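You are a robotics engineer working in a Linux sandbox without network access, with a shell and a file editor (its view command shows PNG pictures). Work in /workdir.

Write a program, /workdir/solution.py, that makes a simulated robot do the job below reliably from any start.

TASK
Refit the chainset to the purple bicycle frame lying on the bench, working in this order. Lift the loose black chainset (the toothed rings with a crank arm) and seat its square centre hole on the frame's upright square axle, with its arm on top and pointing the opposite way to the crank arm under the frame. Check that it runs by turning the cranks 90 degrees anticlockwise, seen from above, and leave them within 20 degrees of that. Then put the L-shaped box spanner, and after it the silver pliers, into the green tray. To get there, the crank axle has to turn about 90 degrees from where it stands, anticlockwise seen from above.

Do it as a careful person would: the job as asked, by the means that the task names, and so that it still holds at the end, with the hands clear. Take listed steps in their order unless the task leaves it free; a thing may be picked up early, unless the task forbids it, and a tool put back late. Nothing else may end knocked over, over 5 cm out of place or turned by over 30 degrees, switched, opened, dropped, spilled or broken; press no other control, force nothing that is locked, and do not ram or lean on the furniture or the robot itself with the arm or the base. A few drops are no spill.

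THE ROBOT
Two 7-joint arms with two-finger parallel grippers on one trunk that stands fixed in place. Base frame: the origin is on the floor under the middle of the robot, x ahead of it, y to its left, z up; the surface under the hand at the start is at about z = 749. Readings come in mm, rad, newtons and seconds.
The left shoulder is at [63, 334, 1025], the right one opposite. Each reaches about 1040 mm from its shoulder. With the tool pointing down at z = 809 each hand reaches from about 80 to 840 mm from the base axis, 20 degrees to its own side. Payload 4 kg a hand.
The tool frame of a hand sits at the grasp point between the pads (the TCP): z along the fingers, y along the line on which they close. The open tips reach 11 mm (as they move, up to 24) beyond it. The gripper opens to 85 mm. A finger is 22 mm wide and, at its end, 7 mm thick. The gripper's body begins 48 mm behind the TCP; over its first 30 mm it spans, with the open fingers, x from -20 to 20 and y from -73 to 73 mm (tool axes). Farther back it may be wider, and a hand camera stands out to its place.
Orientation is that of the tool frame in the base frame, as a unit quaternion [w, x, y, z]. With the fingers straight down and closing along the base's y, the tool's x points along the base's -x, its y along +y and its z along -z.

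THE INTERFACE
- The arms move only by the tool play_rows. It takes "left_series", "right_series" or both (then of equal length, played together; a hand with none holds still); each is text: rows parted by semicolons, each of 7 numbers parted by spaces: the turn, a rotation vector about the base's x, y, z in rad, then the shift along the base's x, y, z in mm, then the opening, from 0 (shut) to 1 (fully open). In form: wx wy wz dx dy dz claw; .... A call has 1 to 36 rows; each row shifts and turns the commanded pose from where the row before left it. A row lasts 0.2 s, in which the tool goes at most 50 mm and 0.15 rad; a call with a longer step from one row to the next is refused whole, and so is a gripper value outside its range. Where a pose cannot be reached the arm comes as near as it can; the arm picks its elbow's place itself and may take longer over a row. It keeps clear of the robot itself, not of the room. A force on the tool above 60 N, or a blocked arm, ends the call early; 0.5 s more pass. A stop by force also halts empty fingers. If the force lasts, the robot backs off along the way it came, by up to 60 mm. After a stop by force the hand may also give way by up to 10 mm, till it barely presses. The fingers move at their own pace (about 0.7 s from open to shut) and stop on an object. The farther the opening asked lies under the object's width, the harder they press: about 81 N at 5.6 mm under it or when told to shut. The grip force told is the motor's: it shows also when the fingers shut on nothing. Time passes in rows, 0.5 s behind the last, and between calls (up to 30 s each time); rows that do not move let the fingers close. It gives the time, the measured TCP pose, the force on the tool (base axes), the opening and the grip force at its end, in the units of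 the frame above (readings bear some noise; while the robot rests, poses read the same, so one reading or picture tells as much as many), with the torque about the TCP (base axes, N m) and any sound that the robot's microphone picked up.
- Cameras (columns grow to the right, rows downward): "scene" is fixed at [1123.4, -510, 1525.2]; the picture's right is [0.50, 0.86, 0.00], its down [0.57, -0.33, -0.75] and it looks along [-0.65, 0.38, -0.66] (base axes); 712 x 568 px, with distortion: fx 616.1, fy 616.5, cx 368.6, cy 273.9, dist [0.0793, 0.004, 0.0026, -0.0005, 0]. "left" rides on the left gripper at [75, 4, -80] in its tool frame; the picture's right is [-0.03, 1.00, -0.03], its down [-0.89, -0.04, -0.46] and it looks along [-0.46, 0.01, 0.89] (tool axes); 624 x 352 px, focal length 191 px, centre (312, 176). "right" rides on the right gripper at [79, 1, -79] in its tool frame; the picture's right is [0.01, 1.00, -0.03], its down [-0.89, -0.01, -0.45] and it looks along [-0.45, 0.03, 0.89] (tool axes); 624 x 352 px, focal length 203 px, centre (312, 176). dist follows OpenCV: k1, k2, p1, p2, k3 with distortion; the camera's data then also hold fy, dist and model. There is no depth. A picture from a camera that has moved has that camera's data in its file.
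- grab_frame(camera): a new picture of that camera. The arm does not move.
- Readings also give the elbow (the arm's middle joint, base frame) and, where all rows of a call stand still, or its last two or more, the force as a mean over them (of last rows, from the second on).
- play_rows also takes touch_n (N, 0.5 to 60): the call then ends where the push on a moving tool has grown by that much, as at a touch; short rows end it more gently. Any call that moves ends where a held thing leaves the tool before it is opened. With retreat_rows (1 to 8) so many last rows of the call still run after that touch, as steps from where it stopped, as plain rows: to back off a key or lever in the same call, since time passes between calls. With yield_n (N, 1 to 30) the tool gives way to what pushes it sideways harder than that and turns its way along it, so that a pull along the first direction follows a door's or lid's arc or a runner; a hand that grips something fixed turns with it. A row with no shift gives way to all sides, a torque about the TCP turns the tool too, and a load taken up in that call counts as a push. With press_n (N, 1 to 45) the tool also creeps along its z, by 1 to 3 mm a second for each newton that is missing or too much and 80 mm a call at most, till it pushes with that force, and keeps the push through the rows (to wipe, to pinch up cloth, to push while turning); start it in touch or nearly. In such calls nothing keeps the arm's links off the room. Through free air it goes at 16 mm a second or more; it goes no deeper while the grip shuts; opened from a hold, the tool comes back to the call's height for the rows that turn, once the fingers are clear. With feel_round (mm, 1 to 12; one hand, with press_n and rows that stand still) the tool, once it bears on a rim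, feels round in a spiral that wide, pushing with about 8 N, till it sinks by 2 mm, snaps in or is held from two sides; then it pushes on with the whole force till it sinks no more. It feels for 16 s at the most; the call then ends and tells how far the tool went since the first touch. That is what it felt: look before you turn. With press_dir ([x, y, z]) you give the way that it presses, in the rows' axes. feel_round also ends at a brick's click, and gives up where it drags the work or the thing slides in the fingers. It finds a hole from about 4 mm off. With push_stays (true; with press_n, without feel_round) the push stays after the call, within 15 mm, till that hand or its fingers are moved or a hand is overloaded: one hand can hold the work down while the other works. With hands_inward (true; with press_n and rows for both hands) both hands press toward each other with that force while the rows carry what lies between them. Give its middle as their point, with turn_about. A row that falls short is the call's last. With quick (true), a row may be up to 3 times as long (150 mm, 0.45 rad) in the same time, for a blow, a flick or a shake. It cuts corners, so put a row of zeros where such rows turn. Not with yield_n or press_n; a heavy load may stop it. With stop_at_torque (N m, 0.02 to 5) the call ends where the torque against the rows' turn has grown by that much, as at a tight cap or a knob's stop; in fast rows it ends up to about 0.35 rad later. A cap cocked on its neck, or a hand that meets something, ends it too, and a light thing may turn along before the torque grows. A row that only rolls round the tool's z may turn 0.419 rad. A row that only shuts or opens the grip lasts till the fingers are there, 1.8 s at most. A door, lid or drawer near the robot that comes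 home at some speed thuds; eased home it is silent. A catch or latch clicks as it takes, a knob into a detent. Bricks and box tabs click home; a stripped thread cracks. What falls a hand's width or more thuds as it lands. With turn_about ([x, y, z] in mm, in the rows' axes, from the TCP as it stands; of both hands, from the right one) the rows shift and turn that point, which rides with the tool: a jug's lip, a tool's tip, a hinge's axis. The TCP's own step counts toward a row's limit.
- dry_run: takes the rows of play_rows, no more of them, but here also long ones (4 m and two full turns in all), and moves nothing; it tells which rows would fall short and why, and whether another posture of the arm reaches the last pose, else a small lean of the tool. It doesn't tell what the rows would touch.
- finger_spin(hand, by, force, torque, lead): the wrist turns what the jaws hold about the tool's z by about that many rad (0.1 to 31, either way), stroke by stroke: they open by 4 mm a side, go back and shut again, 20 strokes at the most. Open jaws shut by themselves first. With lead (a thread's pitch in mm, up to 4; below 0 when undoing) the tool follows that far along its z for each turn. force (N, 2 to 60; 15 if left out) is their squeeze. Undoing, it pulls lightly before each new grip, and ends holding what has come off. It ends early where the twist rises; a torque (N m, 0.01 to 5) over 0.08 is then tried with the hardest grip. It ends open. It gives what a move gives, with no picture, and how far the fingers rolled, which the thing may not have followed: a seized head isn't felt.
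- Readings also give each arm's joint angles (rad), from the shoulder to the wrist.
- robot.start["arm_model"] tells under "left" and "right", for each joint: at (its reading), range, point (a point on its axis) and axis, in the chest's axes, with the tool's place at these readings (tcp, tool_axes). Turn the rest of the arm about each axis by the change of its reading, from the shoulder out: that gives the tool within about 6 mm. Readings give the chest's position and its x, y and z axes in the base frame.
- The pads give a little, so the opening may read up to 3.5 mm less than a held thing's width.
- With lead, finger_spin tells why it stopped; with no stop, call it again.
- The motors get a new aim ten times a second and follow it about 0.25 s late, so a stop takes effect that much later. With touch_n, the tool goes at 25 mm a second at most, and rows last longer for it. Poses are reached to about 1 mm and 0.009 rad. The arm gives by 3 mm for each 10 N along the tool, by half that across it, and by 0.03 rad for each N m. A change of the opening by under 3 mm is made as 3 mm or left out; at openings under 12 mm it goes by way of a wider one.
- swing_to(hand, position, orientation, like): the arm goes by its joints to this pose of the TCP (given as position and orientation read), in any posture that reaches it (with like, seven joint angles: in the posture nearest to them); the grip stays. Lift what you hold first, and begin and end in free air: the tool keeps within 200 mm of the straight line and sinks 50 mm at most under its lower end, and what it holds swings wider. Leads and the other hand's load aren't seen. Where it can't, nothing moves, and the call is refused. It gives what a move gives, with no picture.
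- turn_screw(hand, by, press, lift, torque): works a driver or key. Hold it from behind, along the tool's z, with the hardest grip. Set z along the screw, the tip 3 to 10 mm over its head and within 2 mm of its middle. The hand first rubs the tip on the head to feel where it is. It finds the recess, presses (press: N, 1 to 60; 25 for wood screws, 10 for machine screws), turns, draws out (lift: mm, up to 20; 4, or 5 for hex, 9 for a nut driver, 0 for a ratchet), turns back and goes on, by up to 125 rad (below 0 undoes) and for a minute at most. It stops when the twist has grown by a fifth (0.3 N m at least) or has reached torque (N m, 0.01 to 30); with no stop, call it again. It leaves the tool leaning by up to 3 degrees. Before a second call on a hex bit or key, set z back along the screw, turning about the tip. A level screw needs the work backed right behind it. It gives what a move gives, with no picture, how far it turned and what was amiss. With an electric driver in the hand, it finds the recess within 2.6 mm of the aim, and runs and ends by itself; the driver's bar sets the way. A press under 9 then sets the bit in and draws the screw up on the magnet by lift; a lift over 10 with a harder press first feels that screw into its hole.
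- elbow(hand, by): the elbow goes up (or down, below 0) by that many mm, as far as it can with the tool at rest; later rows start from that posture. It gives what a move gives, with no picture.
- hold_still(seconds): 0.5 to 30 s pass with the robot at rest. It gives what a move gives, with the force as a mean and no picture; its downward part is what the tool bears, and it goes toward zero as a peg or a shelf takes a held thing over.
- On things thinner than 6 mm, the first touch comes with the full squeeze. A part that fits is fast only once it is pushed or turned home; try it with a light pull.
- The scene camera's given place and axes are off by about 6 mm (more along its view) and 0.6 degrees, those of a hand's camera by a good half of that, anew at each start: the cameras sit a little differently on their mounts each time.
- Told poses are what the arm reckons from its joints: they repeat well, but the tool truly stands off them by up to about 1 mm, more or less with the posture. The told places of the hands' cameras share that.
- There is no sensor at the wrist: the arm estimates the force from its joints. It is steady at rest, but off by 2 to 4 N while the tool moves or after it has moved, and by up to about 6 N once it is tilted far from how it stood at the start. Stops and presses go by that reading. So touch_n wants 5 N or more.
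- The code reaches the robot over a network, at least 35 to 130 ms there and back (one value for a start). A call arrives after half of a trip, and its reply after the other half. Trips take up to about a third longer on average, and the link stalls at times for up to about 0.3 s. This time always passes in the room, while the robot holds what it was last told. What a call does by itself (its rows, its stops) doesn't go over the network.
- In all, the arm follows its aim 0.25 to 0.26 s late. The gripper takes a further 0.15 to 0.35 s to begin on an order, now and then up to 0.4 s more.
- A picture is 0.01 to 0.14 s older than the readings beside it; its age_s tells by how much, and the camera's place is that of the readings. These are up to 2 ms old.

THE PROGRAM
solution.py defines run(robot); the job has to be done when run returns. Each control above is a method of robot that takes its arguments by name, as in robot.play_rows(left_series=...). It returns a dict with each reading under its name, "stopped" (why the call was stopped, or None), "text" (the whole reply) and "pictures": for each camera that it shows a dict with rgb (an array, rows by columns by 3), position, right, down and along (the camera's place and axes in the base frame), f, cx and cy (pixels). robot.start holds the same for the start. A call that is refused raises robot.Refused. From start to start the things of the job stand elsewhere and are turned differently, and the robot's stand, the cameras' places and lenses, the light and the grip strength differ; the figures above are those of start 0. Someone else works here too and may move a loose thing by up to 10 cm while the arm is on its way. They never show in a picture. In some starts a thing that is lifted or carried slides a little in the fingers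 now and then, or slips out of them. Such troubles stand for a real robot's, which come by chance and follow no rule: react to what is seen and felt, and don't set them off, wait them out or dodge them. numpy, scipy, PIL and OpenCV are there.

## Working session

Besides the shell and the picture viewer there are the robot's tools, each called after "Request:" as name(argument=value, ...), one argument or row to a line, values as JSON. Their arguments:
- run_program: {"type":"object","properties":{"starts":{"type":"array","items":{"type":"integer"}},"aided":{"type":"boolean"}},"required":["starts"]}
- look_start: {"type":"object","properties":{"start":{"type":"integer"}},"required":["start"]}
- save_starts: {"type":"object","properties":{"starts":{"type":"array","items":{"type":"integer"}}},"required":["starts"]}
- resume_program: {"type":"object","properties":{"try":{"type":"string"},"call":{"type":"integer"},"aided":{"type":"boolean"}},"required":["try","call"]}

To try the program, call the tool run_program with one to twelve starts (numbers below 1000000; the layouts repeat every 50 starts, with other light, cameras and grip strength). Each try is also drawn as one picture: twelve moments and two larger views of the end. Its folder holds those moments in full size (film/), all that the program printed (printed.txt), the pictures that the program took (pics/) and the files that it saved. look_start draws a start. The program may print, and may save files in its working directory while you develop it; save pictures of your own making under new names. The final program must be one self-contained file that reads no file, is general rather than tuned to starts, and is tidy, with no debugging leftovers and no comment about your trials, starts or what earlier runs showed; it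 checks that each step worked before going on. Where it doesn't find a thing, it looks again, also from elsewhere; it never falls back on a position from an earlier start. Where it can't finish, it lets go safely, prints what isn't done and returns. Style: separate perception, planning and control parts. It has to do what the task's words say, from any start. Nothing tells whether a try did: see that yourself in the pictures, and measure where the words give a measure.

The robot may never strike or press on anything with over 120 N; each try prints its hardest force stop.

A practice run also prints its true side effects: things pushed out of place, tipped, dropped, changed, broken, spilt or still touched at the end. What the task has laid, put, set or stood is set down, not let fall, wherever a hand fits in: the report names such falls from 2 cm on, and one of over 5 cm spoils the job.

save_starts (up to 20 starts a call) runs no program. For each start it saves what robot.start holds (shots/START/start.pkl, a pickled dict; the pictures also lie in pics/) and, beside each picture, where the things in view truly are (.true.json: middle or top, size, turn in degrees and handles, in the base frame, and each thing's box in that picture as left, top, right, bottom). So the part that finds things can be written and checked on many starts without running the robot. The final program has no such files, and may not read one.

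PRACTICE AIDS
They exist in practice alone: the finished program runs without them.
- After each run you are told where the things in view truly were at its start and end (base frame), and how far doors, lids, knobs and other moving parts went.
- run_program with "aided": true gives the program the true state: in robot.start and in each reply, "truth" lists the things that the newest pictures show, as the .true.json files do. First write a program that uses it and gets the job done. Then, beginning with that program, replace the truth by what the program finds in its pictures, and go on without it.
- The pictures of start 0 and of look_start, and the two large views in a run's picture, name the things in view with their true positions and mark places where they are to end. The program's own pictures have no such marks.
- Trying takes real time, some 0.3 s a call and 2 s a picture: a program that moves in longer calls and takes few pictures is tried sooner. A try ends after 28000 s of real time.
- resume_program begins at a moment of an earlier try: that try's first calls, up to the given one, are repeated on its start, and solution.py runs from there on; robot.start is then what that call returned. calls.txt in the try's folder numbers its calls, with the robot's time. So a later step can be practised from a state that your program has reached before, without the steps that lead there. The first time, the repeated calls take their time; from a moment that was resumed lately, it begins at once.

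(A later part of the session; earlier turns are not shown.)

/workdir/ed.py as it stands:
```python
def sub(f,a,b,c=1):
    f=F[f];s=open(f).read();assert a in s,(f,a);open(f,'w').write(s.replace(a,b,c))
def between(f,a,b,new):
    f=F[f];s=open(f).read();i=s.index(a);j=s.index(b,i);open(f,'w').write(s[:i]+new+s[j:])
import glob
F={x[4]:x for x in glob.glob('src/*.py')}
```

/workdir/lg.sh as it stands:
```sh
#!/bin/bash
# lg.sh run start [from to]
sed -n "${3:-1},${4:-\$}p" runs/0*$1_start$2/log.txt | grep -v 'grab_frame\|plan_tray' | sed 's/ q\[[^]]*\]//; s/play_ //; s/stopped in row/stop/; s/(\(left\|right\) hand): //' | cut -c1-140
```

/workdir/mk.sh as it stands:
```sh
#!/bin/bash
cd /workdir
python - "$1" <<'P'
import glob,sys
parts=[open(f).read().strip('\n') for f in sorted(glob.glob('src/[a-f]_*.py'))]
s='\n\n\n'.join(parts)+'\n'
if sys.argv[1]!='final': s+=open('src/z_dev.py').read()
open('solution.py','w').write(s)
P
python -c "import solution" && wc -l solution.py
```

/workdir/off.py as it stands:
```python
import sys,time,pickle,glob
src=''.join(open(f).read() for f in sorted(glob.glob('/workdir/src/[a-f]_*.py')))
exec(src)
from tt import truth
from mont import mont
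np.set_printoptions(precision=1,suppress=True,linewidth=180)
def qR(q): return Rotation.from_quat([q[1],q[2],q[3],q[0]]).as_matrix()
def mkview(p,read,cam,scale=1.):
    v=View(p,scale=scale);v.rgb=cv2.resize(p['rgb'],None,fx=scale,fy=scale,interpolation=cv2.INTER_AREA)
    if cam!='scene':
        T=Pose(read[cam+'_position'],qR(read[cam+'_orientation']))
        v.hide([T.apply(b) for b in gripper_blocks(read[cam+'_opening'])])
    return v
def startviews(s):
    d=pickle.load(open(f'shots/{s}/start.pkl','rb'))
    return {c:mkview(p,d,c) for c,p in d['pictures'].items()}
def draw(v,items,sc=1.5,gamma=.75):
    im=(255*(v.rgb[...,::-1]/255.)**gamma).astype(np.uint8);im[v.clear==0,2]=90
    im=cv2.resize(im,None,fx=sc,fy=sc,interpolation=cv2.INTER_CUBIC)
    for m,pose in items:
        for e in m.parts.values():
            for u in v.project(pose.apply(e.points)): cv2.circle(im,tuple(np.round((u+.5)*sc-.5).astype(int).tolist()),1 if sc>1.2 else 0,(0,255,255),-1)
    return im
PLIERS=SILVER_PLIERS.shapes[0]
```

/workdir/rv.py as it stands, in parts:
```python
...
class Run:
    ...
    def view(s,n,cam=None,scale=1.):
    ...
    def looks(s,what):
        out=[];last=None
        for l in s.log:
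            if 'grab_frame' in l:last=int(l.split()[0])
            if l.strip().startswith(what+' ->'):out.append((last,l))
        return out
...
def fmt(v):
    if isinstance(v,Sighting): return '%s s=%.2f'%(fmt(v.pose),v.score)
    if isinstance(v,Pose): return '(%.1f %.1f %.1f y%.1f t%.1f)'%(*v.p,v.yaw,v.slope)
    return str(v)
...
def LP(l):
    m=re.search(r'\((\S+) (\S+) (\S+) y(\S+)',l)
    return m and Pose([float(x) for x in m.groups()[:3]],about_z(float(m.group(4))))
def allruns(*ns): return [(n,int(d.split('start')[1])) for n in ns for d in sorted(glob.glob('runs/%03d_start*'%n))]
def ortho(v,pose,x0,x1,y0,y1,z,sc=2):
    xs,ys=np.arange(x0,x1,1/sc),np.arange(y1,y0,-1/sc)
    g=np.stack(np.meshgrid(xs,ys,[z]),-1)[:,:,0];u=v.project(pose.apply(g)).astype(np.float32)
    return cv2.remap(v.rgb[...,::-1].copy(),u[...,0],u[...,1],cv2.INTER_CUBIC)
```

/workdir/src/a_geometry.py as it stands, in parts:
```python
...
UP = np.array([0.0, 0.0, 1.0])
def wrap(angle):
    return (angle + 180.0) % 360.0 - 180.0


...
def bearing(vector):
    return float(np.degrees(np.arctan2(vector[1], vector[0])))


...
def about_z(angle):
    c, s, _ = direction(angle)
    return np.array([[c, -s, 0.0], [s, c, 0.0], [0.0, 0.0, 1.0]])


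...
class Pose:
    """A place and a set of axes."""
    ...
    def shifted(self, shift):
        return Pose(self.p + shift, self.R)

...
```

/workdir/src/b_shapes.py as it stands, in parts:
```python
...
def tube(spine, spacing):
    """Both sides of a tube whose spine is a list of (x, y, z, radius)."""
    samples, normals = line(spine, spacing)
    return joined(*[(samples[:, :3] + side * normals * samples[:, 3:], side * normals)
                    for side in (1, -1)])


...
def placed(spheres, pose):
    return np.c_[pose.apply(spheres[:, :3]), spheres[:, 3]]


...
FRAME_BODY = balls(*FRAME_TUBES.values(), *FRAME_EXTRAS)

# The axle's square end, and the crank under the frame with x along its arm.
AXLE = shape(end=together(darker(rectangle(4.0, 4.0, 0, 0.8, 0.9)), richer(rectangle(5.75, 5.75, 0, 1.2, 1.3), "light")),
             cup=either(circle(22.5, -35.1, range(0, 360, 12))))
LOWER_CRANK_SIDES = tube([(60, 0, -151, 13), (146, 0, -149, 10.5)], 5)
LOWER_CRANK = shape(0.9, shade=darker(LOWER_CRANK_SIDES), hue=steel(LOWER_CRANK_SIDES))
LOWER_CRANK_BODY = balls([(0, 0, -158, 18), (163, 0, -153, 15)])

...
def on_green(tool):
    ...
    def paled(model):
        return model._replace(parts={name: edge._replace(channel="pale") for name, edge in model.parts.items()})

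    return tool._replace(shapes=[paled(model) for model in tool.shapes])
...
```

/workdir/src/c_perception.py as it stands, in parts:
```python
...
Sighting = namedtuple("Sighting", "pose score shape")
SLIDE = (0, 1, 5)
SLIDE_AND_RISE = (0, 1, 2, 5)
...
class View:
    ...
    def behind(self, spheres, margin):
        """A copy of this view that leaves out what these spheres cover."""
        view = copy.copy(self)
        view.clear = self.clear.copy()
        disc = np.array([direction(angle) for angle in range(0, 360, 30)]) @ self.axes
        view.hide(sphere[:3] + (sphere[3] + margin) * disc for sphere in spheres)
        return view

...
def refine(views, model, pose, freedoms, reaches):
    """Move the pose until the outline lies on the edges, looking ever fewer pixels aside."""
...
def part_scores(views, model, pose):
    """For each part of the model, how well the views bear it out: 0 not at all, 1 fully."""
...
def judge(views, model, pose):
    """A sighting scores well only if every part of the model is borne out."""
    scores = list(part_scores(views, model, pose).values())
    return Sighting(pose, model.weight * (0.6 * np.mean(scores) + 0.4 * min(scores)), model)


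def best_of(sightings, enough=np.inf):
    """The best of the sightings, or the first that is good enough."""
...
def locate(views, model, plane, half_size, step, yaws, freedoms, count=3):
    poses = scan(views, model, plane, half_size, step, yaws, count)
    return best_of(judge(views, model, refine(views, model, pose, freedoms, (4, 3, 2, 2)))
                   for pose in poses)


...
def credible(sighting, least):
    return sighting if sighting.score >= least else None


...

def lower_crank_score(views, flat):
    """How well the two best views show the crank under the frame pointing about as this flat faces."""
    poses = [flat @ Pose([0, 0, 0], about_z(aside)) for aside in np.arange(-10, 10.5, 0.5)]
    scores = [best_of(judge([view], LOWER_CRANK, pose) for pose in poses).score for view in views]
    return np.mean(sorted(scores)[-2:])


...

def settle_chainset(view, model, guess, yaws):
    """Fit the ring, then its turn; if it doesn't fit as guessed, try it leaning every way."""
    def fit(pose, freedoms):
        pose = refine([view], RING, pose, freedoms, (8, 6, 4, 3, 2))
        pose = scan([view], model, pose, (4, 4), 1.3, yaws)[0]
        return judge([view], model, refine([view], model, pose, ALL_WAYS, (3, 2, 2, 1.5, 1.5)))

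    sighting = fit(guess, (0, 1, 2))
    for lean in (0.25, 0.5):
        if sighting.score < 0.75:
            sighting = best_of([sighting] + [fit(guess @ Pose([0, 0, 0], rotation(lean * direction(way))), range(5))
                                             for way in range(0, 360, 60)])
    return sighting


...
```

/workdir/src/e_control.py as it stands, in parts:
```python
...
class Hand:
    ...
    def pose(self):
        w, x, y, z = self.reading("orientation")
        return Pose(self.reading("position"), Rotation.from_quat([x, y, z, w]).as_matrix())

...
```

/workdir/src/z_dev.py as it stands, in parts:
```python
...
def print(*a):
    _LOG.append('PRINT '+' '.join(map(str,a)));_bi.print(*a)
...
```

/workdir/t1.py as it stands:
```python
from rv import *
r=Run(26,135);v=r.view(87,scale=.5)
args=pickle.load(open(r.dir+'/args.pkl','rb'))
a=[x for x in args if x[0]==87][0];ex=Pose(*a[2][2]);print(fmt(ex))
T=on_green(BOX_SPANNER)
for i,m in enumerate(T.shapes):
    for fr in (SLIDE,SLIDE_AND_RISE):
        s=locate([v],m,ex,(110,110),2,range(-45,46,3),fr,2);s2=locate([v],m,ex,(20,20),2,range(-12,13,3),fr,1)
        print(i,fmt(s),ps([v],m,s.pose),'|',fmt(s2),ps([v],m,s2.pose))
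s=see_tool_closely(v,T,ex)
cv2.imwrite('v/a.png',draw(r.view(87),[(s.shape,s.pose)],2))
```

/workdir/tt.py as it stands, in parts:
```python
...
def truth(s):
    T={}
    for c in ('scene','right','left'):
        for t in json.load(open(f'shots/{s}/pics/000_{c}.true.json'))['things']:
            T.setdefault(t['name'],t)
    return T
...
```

View /workdir/v/a.png

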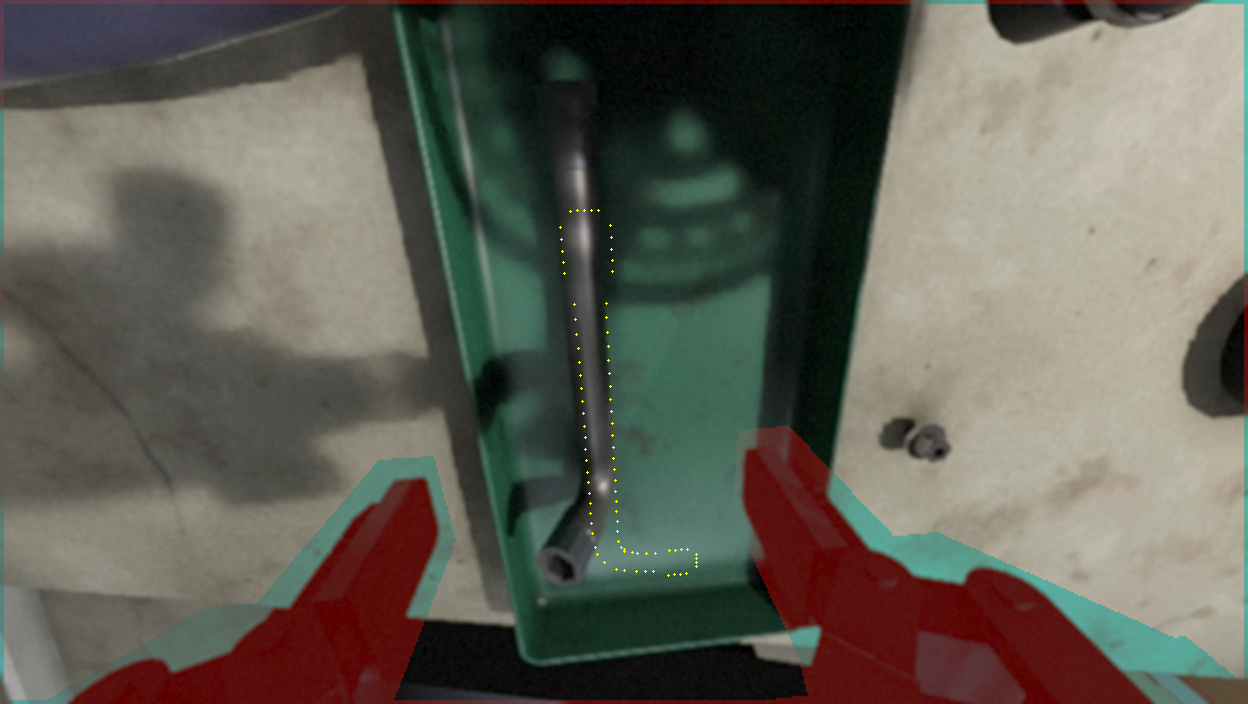

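```bash
cd /workdir && python3 - <<'E'
from ed import *
sub('b','''        return model._replace(parts={name: edge._replace(channel="pale") for name, edge in model.parts.items()})
''','''        return model._replace(parts={name: edge._replace(channel="pale") if edge.channel == "cool" else edge
                                     for name, edge in model.parts.items()})
''')
E
./mk.sh; python3 t1.py | cut -c1-130; ./lg.sh 26 109 | head -75 | cut -c1-170
```

```text
1630 solution.py
(457.2 303.8 755.9 y22.1 t0.0)
0 (433.1 292.8 755.9 y24.0 t0.0) s=0.38 {'shaft': 0.97, 'socket': 0.7, 'bend': 0.5, 'leg': 0.11} | (460.2 304.1 755.9 y23.8 t0.0) 
0 (460.7 304.3 752.3 y23.9 t0.0) s=0.53 {'shaft': 0.97, 'socket': 0.57, 'bend': 0.57, 'leg': 0.39} | (460.7 304.3 752.3 y23.9 t0.0
1 (417.8 286.0 755.9 y21.8 t0.0) s=0.55 {'shaft': 0.91, 'socket': 0.45, 'bend': 0.58, 'leg': 0.56} | (455.1 302.1 755.9 y23.5 t0.0
1 (408.5 282.3 746.2 y21.5 t0.0) s=0.61 {'shaft': 0.91, 'socket': 0.57, 'bend': 0.58, 'leg': 0.55} | (455.3 302.3 754.8 y23.5 t0.0
2 (455.2 302.4 755.9 y23.4 t0.0) s=0.64 {'shaft': 0.97, 'socket': 0.76, 'leg': 0.59, 'mouth': 0.73} | (455.2 302.4 755.9 y23.4 t0.
2 (455.2 302.9 754.4 y23.0 t0.0) s=0.72 {'shaft': 0.97, 'socket': 0.81, 'leg': 0.75, 'mouth': 0.74} | (455.2 302.9 754.4 y23.0 t0.
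3 (442.7 337.7 755.9 y22.6 t0.0) s=0.55 {'shaft': 0.52, 'socket': 0.48, 'leg': 0.84, 'mouth': 0.89} | (443.0 297.1 755.9 y23.9 t0.
3 (435.0 334.7 748.7 y21.1 t0.0) s=0.60 {'shaft': 0.55, 'socket': 0.53, 'leg': 0.89, 'mouth': 0.92} | (440.4 296.0 753.2 y23.7 t0.
1 t3 r n8  (365.0 -279.6 1184.5 y25.4 t0.3) op85.2 F[1.5, -2.5, -0.6]  
2 t6 l n8  (539.6 65.2 1102.9 y-35.0 t0.2) op85.2 F[1.3, 0.1, 0.9]  
3 t10 swing r n1  (499.8 -560.2 1149.6 y-0.1 t0.2) op85.2 F[-0.8, 0.7, -0.9]  
PRINT Done: getting the arms ready
4 t13 l n13  (599.7 240.4 1129.8 y-90.0 t26.8) op85.2 F[0.8, -1.2, 0.2]  
    see_frame -> (643.7 41.5 941.0 y-6.2 t0.0) s=0.56  0.5s
6 t16 l n9  (570.5 -59.8 1099.5 y-74.9 t27.2) op85.2 F[0.0, -1.3, 0.9]  
    see_chainset -> (548.9 -233.8 822.6 y80.6 t1.1) s=0.94  1.5s
    plan_hub_grip -> [right (-7.4 4.3 16.6 y-30.0 t46.0)]  0.1s
8 t22 l n17  (500.1 560.1 1150.1 y0.0 t0.1) op85.2 F[1.1, 1.4, 1.0]  
9 t23 l n1  (500.0 560.1 1150.2 y-0.1 t0.0) op85.2 F[1.0, 1.4, 1.0]  
10 t26 swing l n1  (500.0 560.0 1150.0 y-0.1 t0.3) op85.2 F[1.2, 0.0, 0.2]  
11 t30 r n18  (563.0 -61.0 1001.4 y52.1 t46.1) op85.2 F[-0.4, -2.2, 0.8]  
13 t32 r n5  (651.1 -14.4 1000.9 y51.5 t45.6) op85.2 F[-1.6, -3.1, 0.7]  
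15 t33 r n4  (643.6 41.5 991.1 y51.9 t46.1) op85.2 F[1.1, -2.4, 1.7]  
    see_axle -> (652.2 35.1 942.1 y-103.0 t0.0) s=0.77  1.5s
17 t39 r n19  (657.8 43.5 991.0 y-37.6 t46.2) op85.2 F[-1.6, -0.4, 0.9]  
NOTE second -90 (652.3 33.0 942.1 y-103.0 t0.0) s=0.86
19 t42 r n10  (652.6 35.2 1023.2 y6.5 t25.2) op85.2 F[-1.6, 0.0, 0.1]  
20 t46 r n15  (542.6 -240.6 882.9 y51.5 t45.4) op85.2 F[-0.1, -2.8, 2.4]  
    see_chainset_closely -> (554.7 -240.6 830.9 y79.6 t0.3) s=0.77  0.4s
22 t47 r n2  (549.2 -246.9 877.7 y49.3 t46.5) op85.2 F[-2.0, -1.6, 1.0]  
23 t49 r n2  (549.1 -246.9 877.7 y49.3 t46.5) op53.2 F[-2.0, -1.6, 1.0]  
24 t53 r n27 {'touch_n': 6} (549.2 -247.5 841.4 y49.6 t46.2) op53.2 F[-0.9, -1.4, 2.2] stop 16 the force on  
25 t54 r n1  (549.2 -247.3 843.4 y49.8 t46.0) op53.2 F[0.5, -3.9, 1.2]  
26 t55 r n2  (549.5 -247.4 843.3 y49.4 t45.7) op35.6 F[-0.1, -2.4, 0.2]  
27 t58 r n10  (548.8 -247.4 1016.2 y49.4 t45.6) op35.6 F[0.5, -1.4, -7.1]  
    see_chainset_closely -> (554.8 -241.7 1000.5 y79.4 t0.3) s=0.81  0.1s
29 t61 r n14  (644.2 29.3 1015.2 y47.6 t45.7) op35.6 F[-0.4, -2.0, -8.6]  
    see_chainset_closely -> (650.7 35.5 1000.1 y77.3 t0.4) s=0.71  0.1s
31 t62 r n2  (646.0 27.0 1005.9 y46.6 t45.6) op35.6 F[1.0, -3.4, -7.4]  
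    see_chainset_closely -> (651.8 33.1 990.2 y77.0 t0.3) s=0.73  0.1s
33 t65 r n3  (644.8 28.2 993.8 y46.6 t45.6) op35.6 F[0.7, -2.3, -7.1]  
    see_chainset_closely -> (651.1 34.0 978.2 y77.2 t0.5) s=0.77  0.1s
35 t66 r n2  (644.5 28.0 989.2 y47.0 t45.6) op35.6 F[-1.7, -1.8, -6.8]  
36 t69 r n16 {'touch_n': 8} (644.9 27.5 954.8 y46.5 t45.7) op35.6 F[-0.7, -2.6, -4.3] stop 15 the force on  
37 t73 r n15 {'press_n': 44} (644.3 26.9 953.9 y47.2 t47.6) op35.6 F[-12.1, -12.1, 34.8]  
38 t76 r n10 {'press_n': 6} (644.6 27.4 954.7 y46.5 t46.1) op35.6 F[-0.8, -6.4, -1.7]  
39 t79 r n15 {'press_n': 44} (644.2 27.2 954.0 y47.0 t47.6) op35.6 F[-13.5, -13.2, 36.4]  
40 t82 r n10 {'press_n': 6} (644.6 27.5 954.9 y46.6 t46.2) op35.6 F[-2.8, -5.5, -2.0]  
    see_chainset_closely -> (650.8 33.2 939.2 y76.0 t0.4) s=0.88  0.1s
NOTE seated  [-0.2 -0.8  1.2]
42 t84 r n2  (644.5 27.5 954.9 y46.6 t46.2) op51.2 F[0.3, -1.1, 0.5]  snap
43 t86 r n5  (644.6 28.2 1041.4 y46.8 t45.7) op51.2 F[1.8, -0.5, 2.2]  
44 t88 r n2  (645.4 27.6 1044.8 y46.6 t46.3) op51.2 F[0.2, -3.8, -1.7]  
45 t89 r n2  (645.4 27.7 1044.9 y46.6 t46.3) op85.2 F[0.2, -3.7, -1.6]  
PRINT Done: seating the chainset
    plan_hub_grip -> [left (3.5 -0.0 17.9 y180.0 t34.0)]  0.1s
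46 t93 r n18  (498.9 -561.3 1149.5 y0.2 t0.3) op85.2 F[-1.2, 0.6, -1.0]  
47 t99 l n23  (651.8 38.4 1000.7 y-103.9 t34.3) op85.2 F[0.9, -1.7, 0.6]  
    see_chainset_closely -> (648.6 39.0 938.1 y76.5 t4.0) s=0.86  0.2s
49 t100 l n2  (651.2 37.5 985.3 y-103.5 t33.4) op85.2 F[2.0, -1.5, 0.4]  
50 t102 l n2  (651.2 37.5 986.4 y-103.5 t33.4) op53.2 F[2.0, -1.3, -0.1]  
51 t105 l n27 {'touch_n': 6} (652.7 37.8 953.0 y-103.5 t34.1) op53.2 F[1.9, -1.6, 0.4] stop 15 the force on t 
52 t106 l n1  (652.4 37.7 954.9 y-103.5 t34.1) op53.2 F[1.6, -0.9, -1.2]  
53 t108 l n2  (651.9 37.9 955.2 y-103.5 t34.2) op35.6 F[0.0, 0.9, 0.8]  
54 t113 l n25  (646.5 34.0 955.4 y-11.0 t34.1) op35.6 F[-3.1, -0.2, 4.7]  
55 t114 l n2  (647.1 33.7 954.5 y-11.0 t34.1) op51.2 F[0.2, 0.6, 1.7]  
56 t116 l n4  (647.5 34.7 1045.4 y-11.0 t34.1) op51.2 F[0.5, -0.1, 1.4]  
57 t118 l n2  (647.4 34.7 1045.2 y-11.0 t34.1) op85.2 F[0.5, -0.1, 1.4]  
    see_chainset_closely -> (649.4 33.7 932.2 y168.9 t0.2) s=0.85  0.1s
NOTE turned 91.90 [-1.6 -0.3 -5.8]
PRINT Done: turning the cranks
59 t122 l n17  (500.5 560.1 1149.2 y0.1 t0.2) op85.2 F[1.2, 0.7, 0.0]  
    see_tray -> (465.3 216.1 748.0 y149.9 t0.0) s=0.81  0.2s
61 t124 l n9  (465.3 274.4 1130.4 y-0.3 t0.4) op85.2 F[1.2, 1.4, 1.7]  
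    see_tray -> (468.8 206.5 748.0 y150.7 t0.0) s=0.90  0.2s
    rejected (269.4 -236.9 748.0 y-102.6 t0.0) s=0.67
    see_tool -> None  2.3s
    rejected (320.1 195.4 751.0 y-141.3 t0.0) s=0.09
    see_tool_in_tray -> None  0.9s
64 t130 l n5  (500.4 150.1 1119.7 y0.1 t0.2) op85.2 F[0.8, 0.8, 2.0]  
    see_tool -> (264.9 -235.4 748.0 y-99.2 t0.0) s=0.86  2.5s
    rejected (437.2 301.3 751.0 y-30.4 t0.0) s=0.55
    see_tool_in_tray -> None  1.0s
```

```bash
cd /workdir && ls runs/026_start109; cat > t2.py <<'E'
from rv import *
r=Run(26,109);ax=LP(r.looks('see_axle')[0][1]);ims=[]
for c in (12,14,16,18):
    v=r.view(c);p=refine([v],AXLE,ax,(0,1),(3,2,1.5));q=refine([v],AXLE,p,SLIDE,(2,1.5,1.5));print(fmt(q))
    ims.append(ortho(v,p,-25,25,-25,25,0,8))
cv2.imwrite('v/a.png',np.hstack(ims))
print({k:v for k,v in truth(9).items() if 'axle' in k or 'chainset' in k})
E
python3 t2.py
```

```text
args.pkl
calls.txt
film
film.png
log.txt
pics
printed.txt
rec.pkl
solution.py
(652.5 35.0 942.1 y-95.1 t0.0)
(652.0 35.4 942.1 y-97.6 t0.0)
(651.8 35.2 942.1 y-113.3 t0.0)
(652.2 33.1 942.1 y-96.6 t0.0)
{'crank axle': {'name': 'crank axle', 'centre': [650.0, -7.0, 815.0], 'handles': [[648.0, -100.0, 788.0]], 'moves': 'turns', 'axis': [0.0, 0.0, 1.0], 'pivot': [651.0, 33.0, 863.0], 'now': 4.5, 'shut_open': [0.0, 360.0], 'box': [252, 455, 376, 504]}, 'chainset': {'name': 'chainset', 'centre': [558.0, -200.0, 821.0], 'size': [287.0, 196.0, 51.0], 'yaw': -94.0, 'tilt': 0, 'foot_top_z': [795.0, 846.0], 'handles': [[575.0, -117.0, 836.0]], 'box': [152, 319, 325, 445]}}
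```

View /workdir/v/a.png

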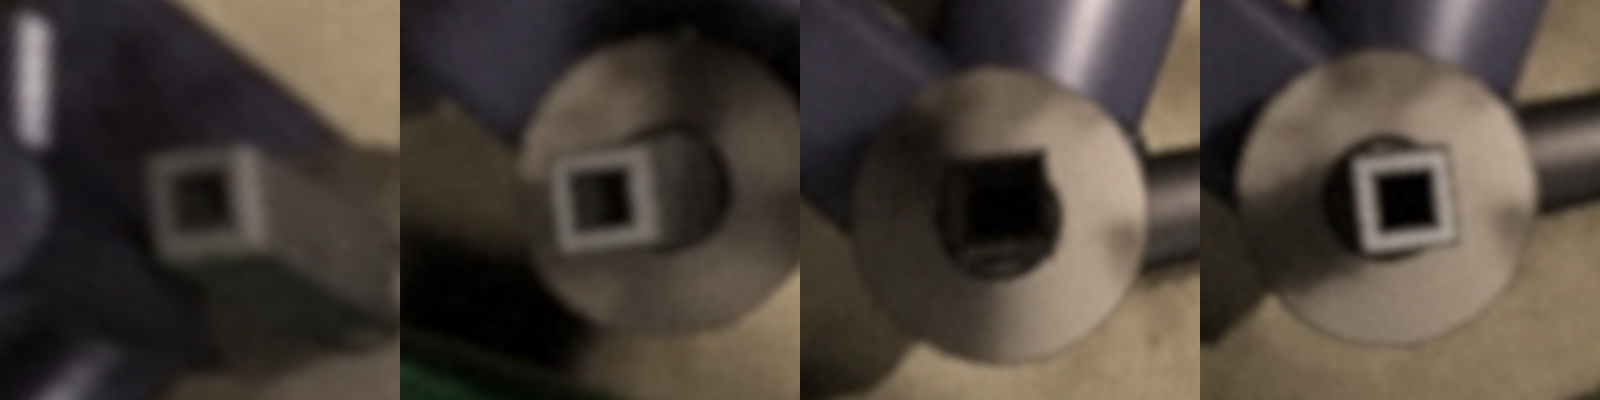

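```bash
cd /workdir && cat tt.py | head -20; cat > t3.py <<'E'
from rv import *
rows=[]
for n,s in allruns(13,15,16,18,23,24,25,26):
    r=Run(n,s);L=r.looks('see_axle')
    if not L or not LP(L[0][1]): continue
    c,l=L[0];ax=LP(l)
    try: t=truth(s%50)['crank axle']
    except Exception: t=None
    ref=bearing(np.subtract(t['handles'][0],t['pivot'])) if t else np.nan
    V=[r.view(k) for k in (c-4,c-2,c)]
    ys=[];sc=[]
    for v in V:
        q=refine([v],AXLE,ax,SLIDE,(3,2,1.5,1.5));ys.append(wrap(q.yaw-ref));sc.append(part_scores([v],AXLE,q)['end'])
    fr=LP(r.looks('see_frame')[0][1])
    below=[v.behind(placed(FRAME_BODY,Pose(ax.p,fr.R)),3) for v in V]
    cr=best_of(judge(below,LOWER_CRANK,ax@Pose([0,0,0],about_z(a))) for a in np.arange(-15,15,.5))
    rows.append([wrap(ax.yaw-ref),np.median(ys),np.average(ys,weights=np.clip(sc,0.01,1)**6),wrap(cr.pose.yaw-ref)])
    print(n,s,np.array(rows[-1]),np.array(ys),np.round(sc,2).tolist(),'%.2f'%cr.score,flush=True)
rows=np.array(rows);print(np.nanmean(rows,0),np.nanstd(rows,0).round(2).tolist())
E
python3 t3.py
```

```text
import json,pickle,glob
import numpy as np
def truth(s):
    T={}
    for c in ('scene','right','left'):
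        for t in json.load(open(f'shots/{s}/pics/000_{c}.true.json'))['things']:
            T.setdefault(t['name'],t)
    return T
if __name__=='__main__':
  for s in range(40):
    T=truth(s)
    d=pickle.load(open(f'shots/{s}/start.pkl','rb'))
    print(s, d['left_position'],d['right_position'],d['chest position'], d['pictures']['scene']['position'], d['pictures']['scene']['rgb'].shape, d['pictures']['scene']['f'],d['pictures']['right']['f'],d['pictures']['left']['f'])
    for n,t in T.items():
        print('    ',n,{k:v for k,v in t.items() if k not in('name','box','moves','axis','shut_open')})
13 0 [-4.  -3.4 -3.8 -0.5] [-3.4 -4.1 -1.9] [0.98, 0.99, 0.38] 0.90
13 2 [-3.9 -4.4 -4.3 -0.4] [-4.4 -3.6 -9.4] [0.96, 0.99, 0.7] 0.91
13 29 [-5.3 -6.2 -5.6  0.7] [-6.2 -6.2 -4.5] [0.98, 0.99, 1.0] 0.87
13 37 [-4.6 -5.1 -5.2  0.4] [-6.1 -5.1 -4.5] [0.99, 0.99, 1.0] 0.97
13 4 [-0.2 -3.5 -3.7 -1.2] [-3.5 -4.4  3. ] [0.94, 0.87, 0.55] 0.89
13 5 [-5.  -5.4 -4.7 -0. ] [-3.4 -5.4 -5.4] [0.99, 0.98, 1.0] 0.88
15 10 [-5.1 -4.7 -4.6 -1.1] [-4.4 -4.7 -5.7] [0.96, 0.98, 0.36] 0.78
15 11 [ -95.7  -93.8  -93.8 -100.7] [-90.8 -97.3 -93.8] [0.96, 0.95, 0.99] 0.27
15 12 [-4.  -3.5 -4.2  0. ] [-5.1 -3.5 -2.9] [0.98, 0.99, 0.67] 0.90
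15 13 [-5.9 -6.9 -5.8 -0.9] [-7.3 -6.9 -4.6] [0.85, 0.91, 0.98] 0.97
15 14 [-4.5 -5.1 -4.7 -0. ] [-5.2 -4.3 -5.1] [0.98, 0.99, 0.32] 0.97
15 15 [-6.6 -6.7 -5.9 -0.1] [-4.2 -6.8 -6.7] [0.98, 0.97, 0.99] 0.92
15 6 [-5.9 -5.4 -4.9 -0.9] [-2.5 -6.9 -5.4] [0.97, 0.97, 1.0] 0.82
15 7 [-4.7 -4.6 -4.9 -0.2] [-4.6 -6.  -4.3] [0.98, 0.98, 1.0] 0.86
15 8 [-6.  -7.2 -6.6  0. ] [-3.5 -9.4 -7.2] [0.95, 0.93, 0.97] 0.96
15 9 [-2.9 -4.8 -5.4 -0.4] [-5.8 -4.8 -4.2] [0.96, 0.85, 0.61] 0.92
16 16 [-3.2 -2.  -2.5  0.3] [-3.2 -1.9 -2. ] [0.98, 0.99, 0.81] 0.98
16 17 [-6.1 -6.3 -6.1  0.4] [-5.1 -6.3 -6.8] [0.99, 0.98, 0.99] 0.96
16 18 [-5.3 -5.8 -5.  -0.3] [ -5.8  -4.1 -11. ] [0.96, 0.97, 0.42] 0.96
16 19 [-6.2 -6.1 -5.8 -0.7] [-5.1 -6.1 -6.3] [0.99, 0.97, 0.98] 0.96
16 20 [-3.  -4.3 -3.2 -0.5] [-4.3 -2.2 -4.4] [0.96, 0.97, 0.43] 0.83
16 21 [-5.1 -5.9 -5.1 -0.6] [-5.9 -4.2 -8. ] [0.98, 0.99, 0.55] 0.95
16 22 [-4.8 -4.6 -4.9  0.7] [-4.6 -6.3 -4. ] [0.99, 0.99, 1.0] 0.97
16 23 [-5.5 -6.  -6.1 -1. ] [-6.4 -5.3 -6. ] [0.97, 0.75, 0.97] 0.98
16 24 [-4.8 -4.2 -3.7 -0.8] [-3.1 -4.2 -7.6] [0.96, 0.98, 0.56] 0.96
16 25 [-6.1 -6.3 -5.5  0.9] [-6.4 -6.3 -4.1] [0.97, 0.92, 0.98] 0.95
16 61 [-5.  -5.9 -5.2  1. ] [-5.9 -6.4 -3.4] [0.98, 0.97, 0.99] 0.89
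16 65 [-5.4 -5.2 -4.2  0.1] [-0.9 -6.6 -5.2] [0.98, 0.98, 1.0] 0.94
18 26 [-4.3 -4.2 -3.1  0.2] [ -4.2  -1.8 -24.6] [0.96, 0.97, 0.45] 0.94
18 27 [-4.8 -5.  -5.  -0.3] [-5.  -4.7 -7.4] [0.98, 0.99, 0.69] 0.92
18 28 [-4.  -4.3 -3.7  0. ] [-4.5 -3.2 -4.3] [0.87, 0.99, 0.63] 0.79
18 30 [-4.1 -4.5 -4.6 -0.6] [-4.9 -4.5 -3.6] [0.98, 0.99, 0.72] 0.91
18 31 [-3.8 -3.3 -4.1 -0.8] [-5.1 -3.3 -1.3] [0.98, 0.98, 0.58] 0.89
18 32 [-3.1 -1.  -4.2 -1.1] [-8.4 -1.   2.7] [0.93, 0.95, 0.58] 0.86
18 33 [-6.  -3.5 -3.5 -1.5] [ -3.4  -3.5 -22.4] [0.97, 0.87, 0.37] 0.70
18 34 [-3.7 -4.2 -3.8 -0.7] [ -4.2  -3.4 -14.7] [0.97, 0.99, 0.35] 0.95
18 35 [-5.2 -5.6 -4.7 -0.2] [-1.3 -6.9 -5.6] [0.97, 0.99, 0.99] 0.91
18 36 [-4.1 -4.7 -4.9  1.4] [-4.7 -5.8 -4.4] [0.99, 0.98, 0.99] 0.96
18 38 [-5.2 -4.3 -4.4 -0.2] [-4.3 -4.5 -3.8] [0.98, 0.99, 0.38] 0.91
18 39 [-7.  -7.4 -6.1 -1. ] [ -7.4  -5.  -37.2] [0.98, 0.99, 0.19] 0.86
23 50 [-3.5 -4.  -4.4 -0.5] [-5.  -4.   7.3] [0.98, 0.99, 0.46] 0.87
23 51 [-5.5 -6.1 -5.9 -0. ] [-6.1 -6.8 -4.9] [0.99, 0.98, 1.0] 0.89
23 53 [-4.6 -4.7 -5.  -1.1] [-5.4 -4.7 -2.7] [0.97, 0.98, 0.59] 0.92
23 56 [-3.1 -5.6 -4.3 -1.1] [-5.6 -2.6 -7.1] [0.96, 0.92, 0.56] 0.93
23 59 [-6.3 -6.9 -7.5 -0.8] [-8.9 -6.9 -4.9] [0.91, 0.64, 0.81] 0.95
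23 63 [-5.6 -5.4 -6.  -0.6] [-8.3 -5.4 -5.3] [0.84, 0.92, 0.96] 0.96
23 66 [-2.2 -4.  -4.  -0.2] [-5.  -4.  10.4] [0.98, 0.99, 0.61] 0.96
23 72 [-1.7 -1.9 -1.6  3.3] [-1.9 -2.1 -1. ] [0.99, 0.99, 1.0] 0.97
24 50 [-1.9 -2.8 -3.7 -0.9] [-4.8 -2.8  7.9] [0.98, 0.99, 0.36] 0.87
24 52 [-3.7 -3.9 -3.7 -0.2] [-3.5 -3.9 -5. ] [0.96, 0.97, 0.58] 0.80
24 54 [-2.7 -4.4 -4.8 -0.7] [-5.3 -4.4  3.7] [0.97, 0.98, 0.18] 0.90
24 59 [-6.3 -6.7 -7.2 -0.3] [-8.7 -6.7 -4.8] [0.86, 0.69, 0.78] 0.96
24 63 [-5.  -4.7 -5.4 -1. ] [-8.5 -4.6 -4.7] [0.85, 0.94, 0.96] 0.95
24 66 [-5.3 -5.1 -4.9 -0.3] [-5.3 -4.4 -5.1] [0.98, 0.99, 0.64] 0.96
24 72 [-1.3 -0.5 -1.   3.2] [-0.3 -2.2 -0.5] [0.99, 0.99, 1.0] 0.96
24 73 [-5.2 -5.3 -5.4 -0.7] [-7.1 -5.3 -4.5] [0.89, 0.95, 0.98] 0.91
25 50 [-3.2 -4.1 -4.1 -1.2] [-4.1 -4.1 -2.6] [0.98, 0.99, 0.45] 0.88
25 63 [-5.8 -6.3 -6.6 -0.8] [-7.8 -6.3 -4.7] [0.69, 0.89, 0.42] 0.94
25 72 [-1.6 -1.5 -1.6  3.4] [-1.2 -2.3 -1.5] [0.99, 0.99, 1.0] 0.96
25 73 [-4.7 -4.7 -6.9 -1.2] [-7.5 -4.7 -1.2] [0.97, 0.78, 0.15] 0.91
26 101 [-4.5 -5.8 -5.7 -0.5] [-4.5 -6.7 -5.8] [0.98, 0.98, 0.99] 0.86
26 103 [ -7.5  -8.  -10.8  -1. ] [-15.1  -8.   -7. ] [0.91, 0.97, 0.18] 0.96
26 109 [-11.7 -22.9 -10.6  -1.2] [-23.3  -6.1 -22.9] [0.82, 0.97, 0.21] 0.84
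26 110 [-4.7 -4.8 -5.4 -0.7] [-6.5 -4.8 -1.3] [0.98, 0.99, 0.7] 0.81
26 111 [-4.7 -4.2 -4.5 -0.2] [-4.2 -5.2 -4. ] [0.99, 0.99, 1.0] 0.98
26 113 [-4.3 -4.9 -5.2 -0.8] [-5.9 -4.5 -4.9] [0.97, 0.98, 0.72] 0.91
26 115 [-3.4 -2.8 -5.4 -0.4] [-9.1 -2.8  7.2] [0.95, 0.98, 0.58] 0.96
26 119 [-5.6 -4.8 -5.2 -0.6] [-3.6 -7.2 -4.8] [0.98, 0.97, 0.99] 0.93
26 128 [-3.7 -4.2 -3.5 -0.7] [-4.2 -2.8 -9.8] [0.97, 0.98, 0.23] 0.75
26 135 [-5.2 -7.1 -5.6 -0.2] [-7.1 -8.5 -1.7] [0.96, 0.95, 0.98] 0.93
26 138 [-4.7 -4.3 -4.3 -0.2] [ -4.3  -4.  -16. ] [0.99, 0.99, 0.54] 0.88
26 139 [-6.2 -5.1 -5.  -0.2] [-4.8 -5.1 -8.3] [0.98, 0.98, 0.58] 0.91
[-5.9 -6.3 -6.2 -1.7] [10.78, 10.7, 10.52, 11.79]
```

```bash
cd /workdir && python3 - <<'E'
from ed import *
sub('b','''# The axle's square end, and the crank under the frame with x along its arm.''','''# The axle's square end, and the crank under the frame, whose arm is a little askew to the flat that faces x.''')
sub('b','''tube([(60, 0, -151, 13), (146, 0, -149, 10.5)], 5)''','''tube([(60, 4.7, -151, 13), (146, 11.5, -149, 10.5)], 5)''')
sub('b','''(163, 0, -153, 15)''','''(163, 13, -153, 15)''')
between('c','def lower_crank_score','def settle_chainset','''def judge_lower_crank(views, pose):
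    """The crank under the frame is often hidden, so only the two best views count."""
    scores = sorted(judge([view], LOWER_CRANK, pose).score for view in views)
    return Sighting(pose, np.mean(scores[-2:]), LOWER_CRANK)


def see_axle(views, frame):
    """The top of the axle. Its turn is told best by the lower crank, which lies along one of its flats."""
    square = best_of(locate(views, AXLE, frame.shifted(rise * UP), (24, 24), 0.7, range(0, 90, 5),
                            SLIDE_AND_RISE, 1) for rise in range(-30, 31, 6))
    below = [view.behind(placed(FRAME_BODY, Pose(square.pose.p, frame.R)), 3) for view in views]
    crank = best_of(judge_lower_crank(below, square.pose @ Pose([0, 0, 0], about_z(flat + aside)))
                    for flat in range(0, 360, 90) for aside in np.arange(-12, 12.5, 0.5))
    return credible(square, 0.5) and credible(crank, 0.5)


''')
E
grep -n "def settle_chainset" -B3 src/c_perception.py | head; cat > t3.py <<'E'
from rv import *
rows=[]
for n,s in allruns(13,15,16,18,23,24,25,26)[int(sys.argv[1])::2]:
    r=Run(n,s);L=r.looks('see_axle')
    if not L or not LP(L[0][1]): continue
    c,l=L[0];ax=LP(l)
    t=truth(s%50)['crank axle'];ref=bearing(np.subtract(t['handles'][0],t['pivot']))
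    V=[r.view(k) for k in (c-4,c-2,c)]
    fr=LP(r.looks('see_frame')[0][1]);a=see_axle(V,fr)
    print('%d:%.1f/%.2f'%(s,wrap(a.pose.yaw-ref),a.score) if a else (s,None),end='  ',flush=True)
E
python3 t3.py 0 > o0 & python3 t3.py 1 > o1; wait; cat o0 o1
```

```text
258-    return credible(square, 0.5) and credible(crank, 0.5)
259-
260-
261:def settle_chainset(view, model, guess, yaws):
0:-4.8/0.92  29:-3.8/0.85  4:-5.7/0.88  10:-5.7/0.80  12:-4.4/0.89  14:-4.6/0.97  6:-4.9/0.86  8:-4.5/0.96  16:-4.2/0.98  18:-4.8/0.97  20:-5.0/0.79  22:-4.3/0.97  24:-5.3/0.96  61:-3.6/0.89  26:-4.8/0.96  28:-4.0/0.81  31:-5.4/0.90  33:-5.6/0.75  35:-4.7/0.91  38:-4.7/0.96  50:-5.0/0.91  53:-5.1/0.95  59:-4.8/0.96  66:-4.7/0.96  50:-5.4/0.92  54:-5.3/0.90  63:-5.5/0.96  72:-1.3/0.97  50:-5.7/0.92  72:-1.1/0.96  101:-5.1/0.88  109:-5.6/0.81  111:-4.8/0.98  115:-4.4/0.96  128:-5.2/0.77  138:-4.7/0.91  2:-4.7/0.92  37:-4.0/0.97  5:-4.5/0.90  11:-4.2/0.94  13:-5.5/0.97  15:-4.7/0.93  7:-4.7/0.88  9:-4.9/0.92  17:-4.1/0.96  19:-5.2/0.96  21:-4.6/0.97  23:-5.5/0.98  25:-3.6/0.96  65:-4.4/0.95  27:-4.7/0.92  30:-4.6/0.94  32:-5.6/0.84  34:-5.2/0.91  36:-3.1/0.97  39:-5.5/0.89  51:-4.5/0.88  56:-5.5/0.93  63:-5.2/0.97  72:-1.5/0.96  52:-4.7/0.82  59:-4.8/0.96  66:-4.3/0.96  73:-5.3/0.93  63:-5.3/0.94  73:-5.7/0.91  103:-5.2/0.96  110:-5.2/0.82  113:-4.9/0.95  119:-5.1/0.97  135:-4.7/0.94  139:-4.7/0.94  
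```

```bash
cd /workdir && for d in runs/01[3568]* runs/02[3456]*; do a=$(grep -n "snap" $d/log.txt | grep -v NOTE | head -1 | cut -c1-120); p=$(grep -n "'press_n': 44" $d/log.txt | head -1 | cut -d: -f1); l=$(echo $a | cut -d: -f1); if [ "$l" != "$p" ]; then echo "$d firstpress=$p  $a"; fi; done; ./lg.sh 26 138 | sed -n 36,62p | cut -c1-150
```

```text
runs/013_start4 firstpress=44  46:36 t74 play_ r n15 {'press_n': 44} (717.0 67.8 962.1 y63.6 t48.1) op35.5 F[-7.1, -6.3, 35.3] q[3, 52, -35, 70, -12, 2
runs/015_start13 firstpress=44  46:36 t71 play_ r n15 {'press_n': 44} (666.9 -12.8 953.4 y77.2 t35.4) op36.4 F[-15.9, -11.2, 35.9] q[-2, 49, -34, 67, -6
runs/015_start7 firstpress=73  80:62 t122 play_ l n2  (719.2 134.8 967.5 y-59.8 t40.7) op51.2 F[1.6, 1.5, -0.8] q[24, 45, 41, 78, -74, 66, 97]  snap
runs/016_start16 firstpress=44  46:36 t73 play_ r n15 {'press_n': 44} (683.9 107.6 961.9 y54.7 t50.1) op35.5 F[-3.6, -3.0, -3.9] q[10, 46, -30, 81, -11,
runs/016_start18 firstpress=44  51:39 t78 play_ r n2  (729.4 73.8 952.8 y57.1 t49.6) op51.4 F[2.5, -1.0, 2.0] q[5, 52, -33, 72, -13, 20, 51]  snap
runs/016_start23 firstpress=45  55:42 t81 play_ r n2  (664.5 -12.4 949.8 y77.3 t35.2) op52.7 F[-1.7, -2.1, 1.1] q[0, 48, -30, 68, -11, 50, 66]  snap
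runs/016_start24 firstpress=44  51:39 t85 play_ r n2  (745.3 40.9 958.3 y53.5 t50.3) op51.2 F[-0.4, 2.0, 1.9] q[4, 49, -28, 74, -23, 19, 58]  snap
runs/016_start61 firstpress=43  50:38 t75 play_ l n2  (642.3 155.8 955.3 y-55.9 t42.9) op51.1 F[-0.4, 0.6, 1.7] q[4, 32, 6, 98, -64, 43, 103]  snap
runs/018_start27 firstpress=44  
runs/018_start28 firstpress=44  51:39 t80 play_ r n2  (693.4 49.0 957.6 y57.7 t43.2) op51.2 F[-2.0, -1.6, 0.4] q[7, 45, -27, 76, -12, 26, 47]  snap
runs/018_start36 firstpress=43  50:38 t73 play_ l n2  (743.8 93.0 963.3 y-71.0 t48.1) op51.2 F[-0.4, -0.7, -1.3] q[18, 53, 37, 66, -81, 75, 103]  snap
runs/018_start39 firstpress=44  51:39 t78 play_ r n2  (711.0 -14.5 957.2 y47.3 t40.1) op52.1 F[-1.3, 1.4, 0.5] q[3, 43, -29, 79, 2, 25, 28]  snap
runs/023_start53 firstpress=44  51:39 t78 play_ r n2  (734.5 90.1 949.6 y61.0 t48.7) op51.2 F[1.2, 1.5, 1.3] q[9, 52, -27, 67, -21, 26, 58]  snap
runs/023_start56 firstpress=75  82:64 t120 play_ l n2  (697.4 144.1 978.6 y-60.6 t38.2) op52.4 F[1.2, -0.9, 1.1] q[24, 42, 40, 79, -69, 67, 95]  snap
runs/023_start66 firstpress=44  51:39 t82 play_ r n2  (684.2 106.0 964.0 y56.7 t53.1) op51.7 F[-1.6, 0.1, 2.8] q[6, 48, -35, 82, -21, 10, 56]  snap
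runs/024_start52 firstpress=108  115:91 t184 play_ r n2  (728.2 27.0 964.0 y55.2 t46.2) op51.2 F[-1.5, -1.4, 1.9] q[7, 46, -20, 74, -28, 27, 60]  snap
runs/024_start54 firstpress=44  51:39 t77 play_ r n2  (719.7 67.3 961.9 y61.2 t49.4) op51.2 F[-1.8, -1.3, -0.8] q[3, 51, -34, 72, -15, 24, 56]  snap
runs/024_start63 firstpress=44  46:36 t72 play_ r n15 {'press_n': 44} (667.3 -13.0 953.9 y77.9 t35.2) op36.3 F[-10.9, -10.4, 36.0] q[-2, 50, -35, 66, -6
runs/024_start66 firstpress=44  47:37 t81 play_ r n10 {'press_n': 6} (683.5 106.1 963.2 y52.6 t51.1) op35.7 F[3.9, 3.8, -2.4] q[11, 45, -28, 83, -17, 9,
runs/025_start73 firstpress=46  48:37 t79 play_ r n15 {'press_n': 44} (663.2 -18.4 946.6 y84.3 t49.9) op35.5 F[-9.8, -9.8, 34.7] q[-13, 56, -44, 72, -16
runs/026_start109 firstpress=48  55:42 t84 play_ r n2  (644.5 27.5 954.9 y46.6 t46.2) op51.2 F[0.3, -1.1, 0.5] q[10, 36, -22, 96, -34, 8, 56]  snap
runs/026_start138 firstpress=48  
36 t73 r n16 {'touch_n': 8} (658.3 80.4 961.2 y56.9 t45.8) op35.6 F[2.0, 2.2, -1.8] stop 14 the force on  
37 t76 r n15 {'press_n': 44} (657.9 79.8 960.4 y57.3 t47.7) op35.6 F[-11.8, -9.4, 36.5]  
38 t79 r n10 {'press_n': 6} (658.2 80.4 961.1 y57.0 t45.9) op35.6 F[4.0, 2.3, -2.3]  
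39 t83 r n15 {'press_n': 44} (658.0 80.1 960.5 y57.3 t47.4) op35.6 F[-10.8, -8.8, 35.9]  
40 t85 r n10 {'press_n': 6} (658.6 80.6 961.3 y57.1 t45.9) op35.6 F[2.9, 2.6, -4.0]  
    see_chainset_closely -> (662.8 87.7 944.8 y86.7 t0.4) s=0.88  0.1s
NOTE seated  [-0.2 -0.4  3. ]
42 t88 r n2  (658.1 80.6 960.8 y57.0 t45.8) op51.2 F[3.6, 0.4, 3.2]  
43 t89 r n4  (658.3 80.5 1051.7 y57.0 t45.8) op51.2 F[3.0, 0.6, 2.4]  
44 t91 r n2  (658.3 80.4 1051.2 y57.0 t45.8) op85.2 F[2.5, 0.8, 2.3]  
PRINT Done: seating the chainset
    plan_hub_grip -> [left (3.5 -0.0 17.9 y180.0 t34.0)]  0.1s
45 t96 r n19  (498.5 -560.1 1149.5 y0.1 t0.3) op85.2 F[1.5, 0.7, 0.0]  
46 t100 l n21  (663.1 92.1 1004.4 y-93.6 t34.0) op85.2 F[0.3, -0.2, 0.1]  
    see_chainset_closely -> (663.5 86.3 941.5 y86.8 t0.3) s=0.91  0.1s
48 t102 l n2  (662.8 91.7 990.4 y-92.8 t34.1) op85.2 F[0.0, -0.3, -0.2]  
49 t103 l n2  (662.7 91.6 990.4 y-92.8 t34.0) op53.2 F[0.0, -0.3, -0.3]  
50 t107 l n27 {'touch_n': 6} (663.8 91.5 958.3 y-93.2 t34.0) op53.2 F[-0.3, -0.7, 1.2] stop 14 the force on t 
51 t108 l n1  (663.7 91.4 960.5 y-93.4 t34.0) op53.2 F[0.4, -0.3, 0.4]  
52 t109 l n2  (663.1 91.6 960.5 y-93.4 t34.0) op35.6 F[-1.5, -0.2, 1.6]  
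53 t115 l n25  (658.5 87.5 960.7 y-1.1 t33.8) op35.6 F[-6.7, 0.0, 2.5]  
54 t117 l n2  (658.4 87.5 960.7 y-1.1 t33.8) op51.2 F[-2.0, 0.5, 0.6]  
55 t118 l n4  (660.4 88.5 1051.2 y-1.5 t34.0) op51.2 F[-1.1, 0.6, -0.6]  
56 t120 l n2  (660.4 88.3 1050.2 y-1.5 t34.0) op85.2 F[-1.2, 1.3, -0.9]  
    see_chainset_closely -> (661.0 86.8 941.7 y178.9 t0.7) s=0.84  0.1s
NOTE turned 91.92 [-2.  -1.3 -0.1]
PRINT Done: turning the cranks
```

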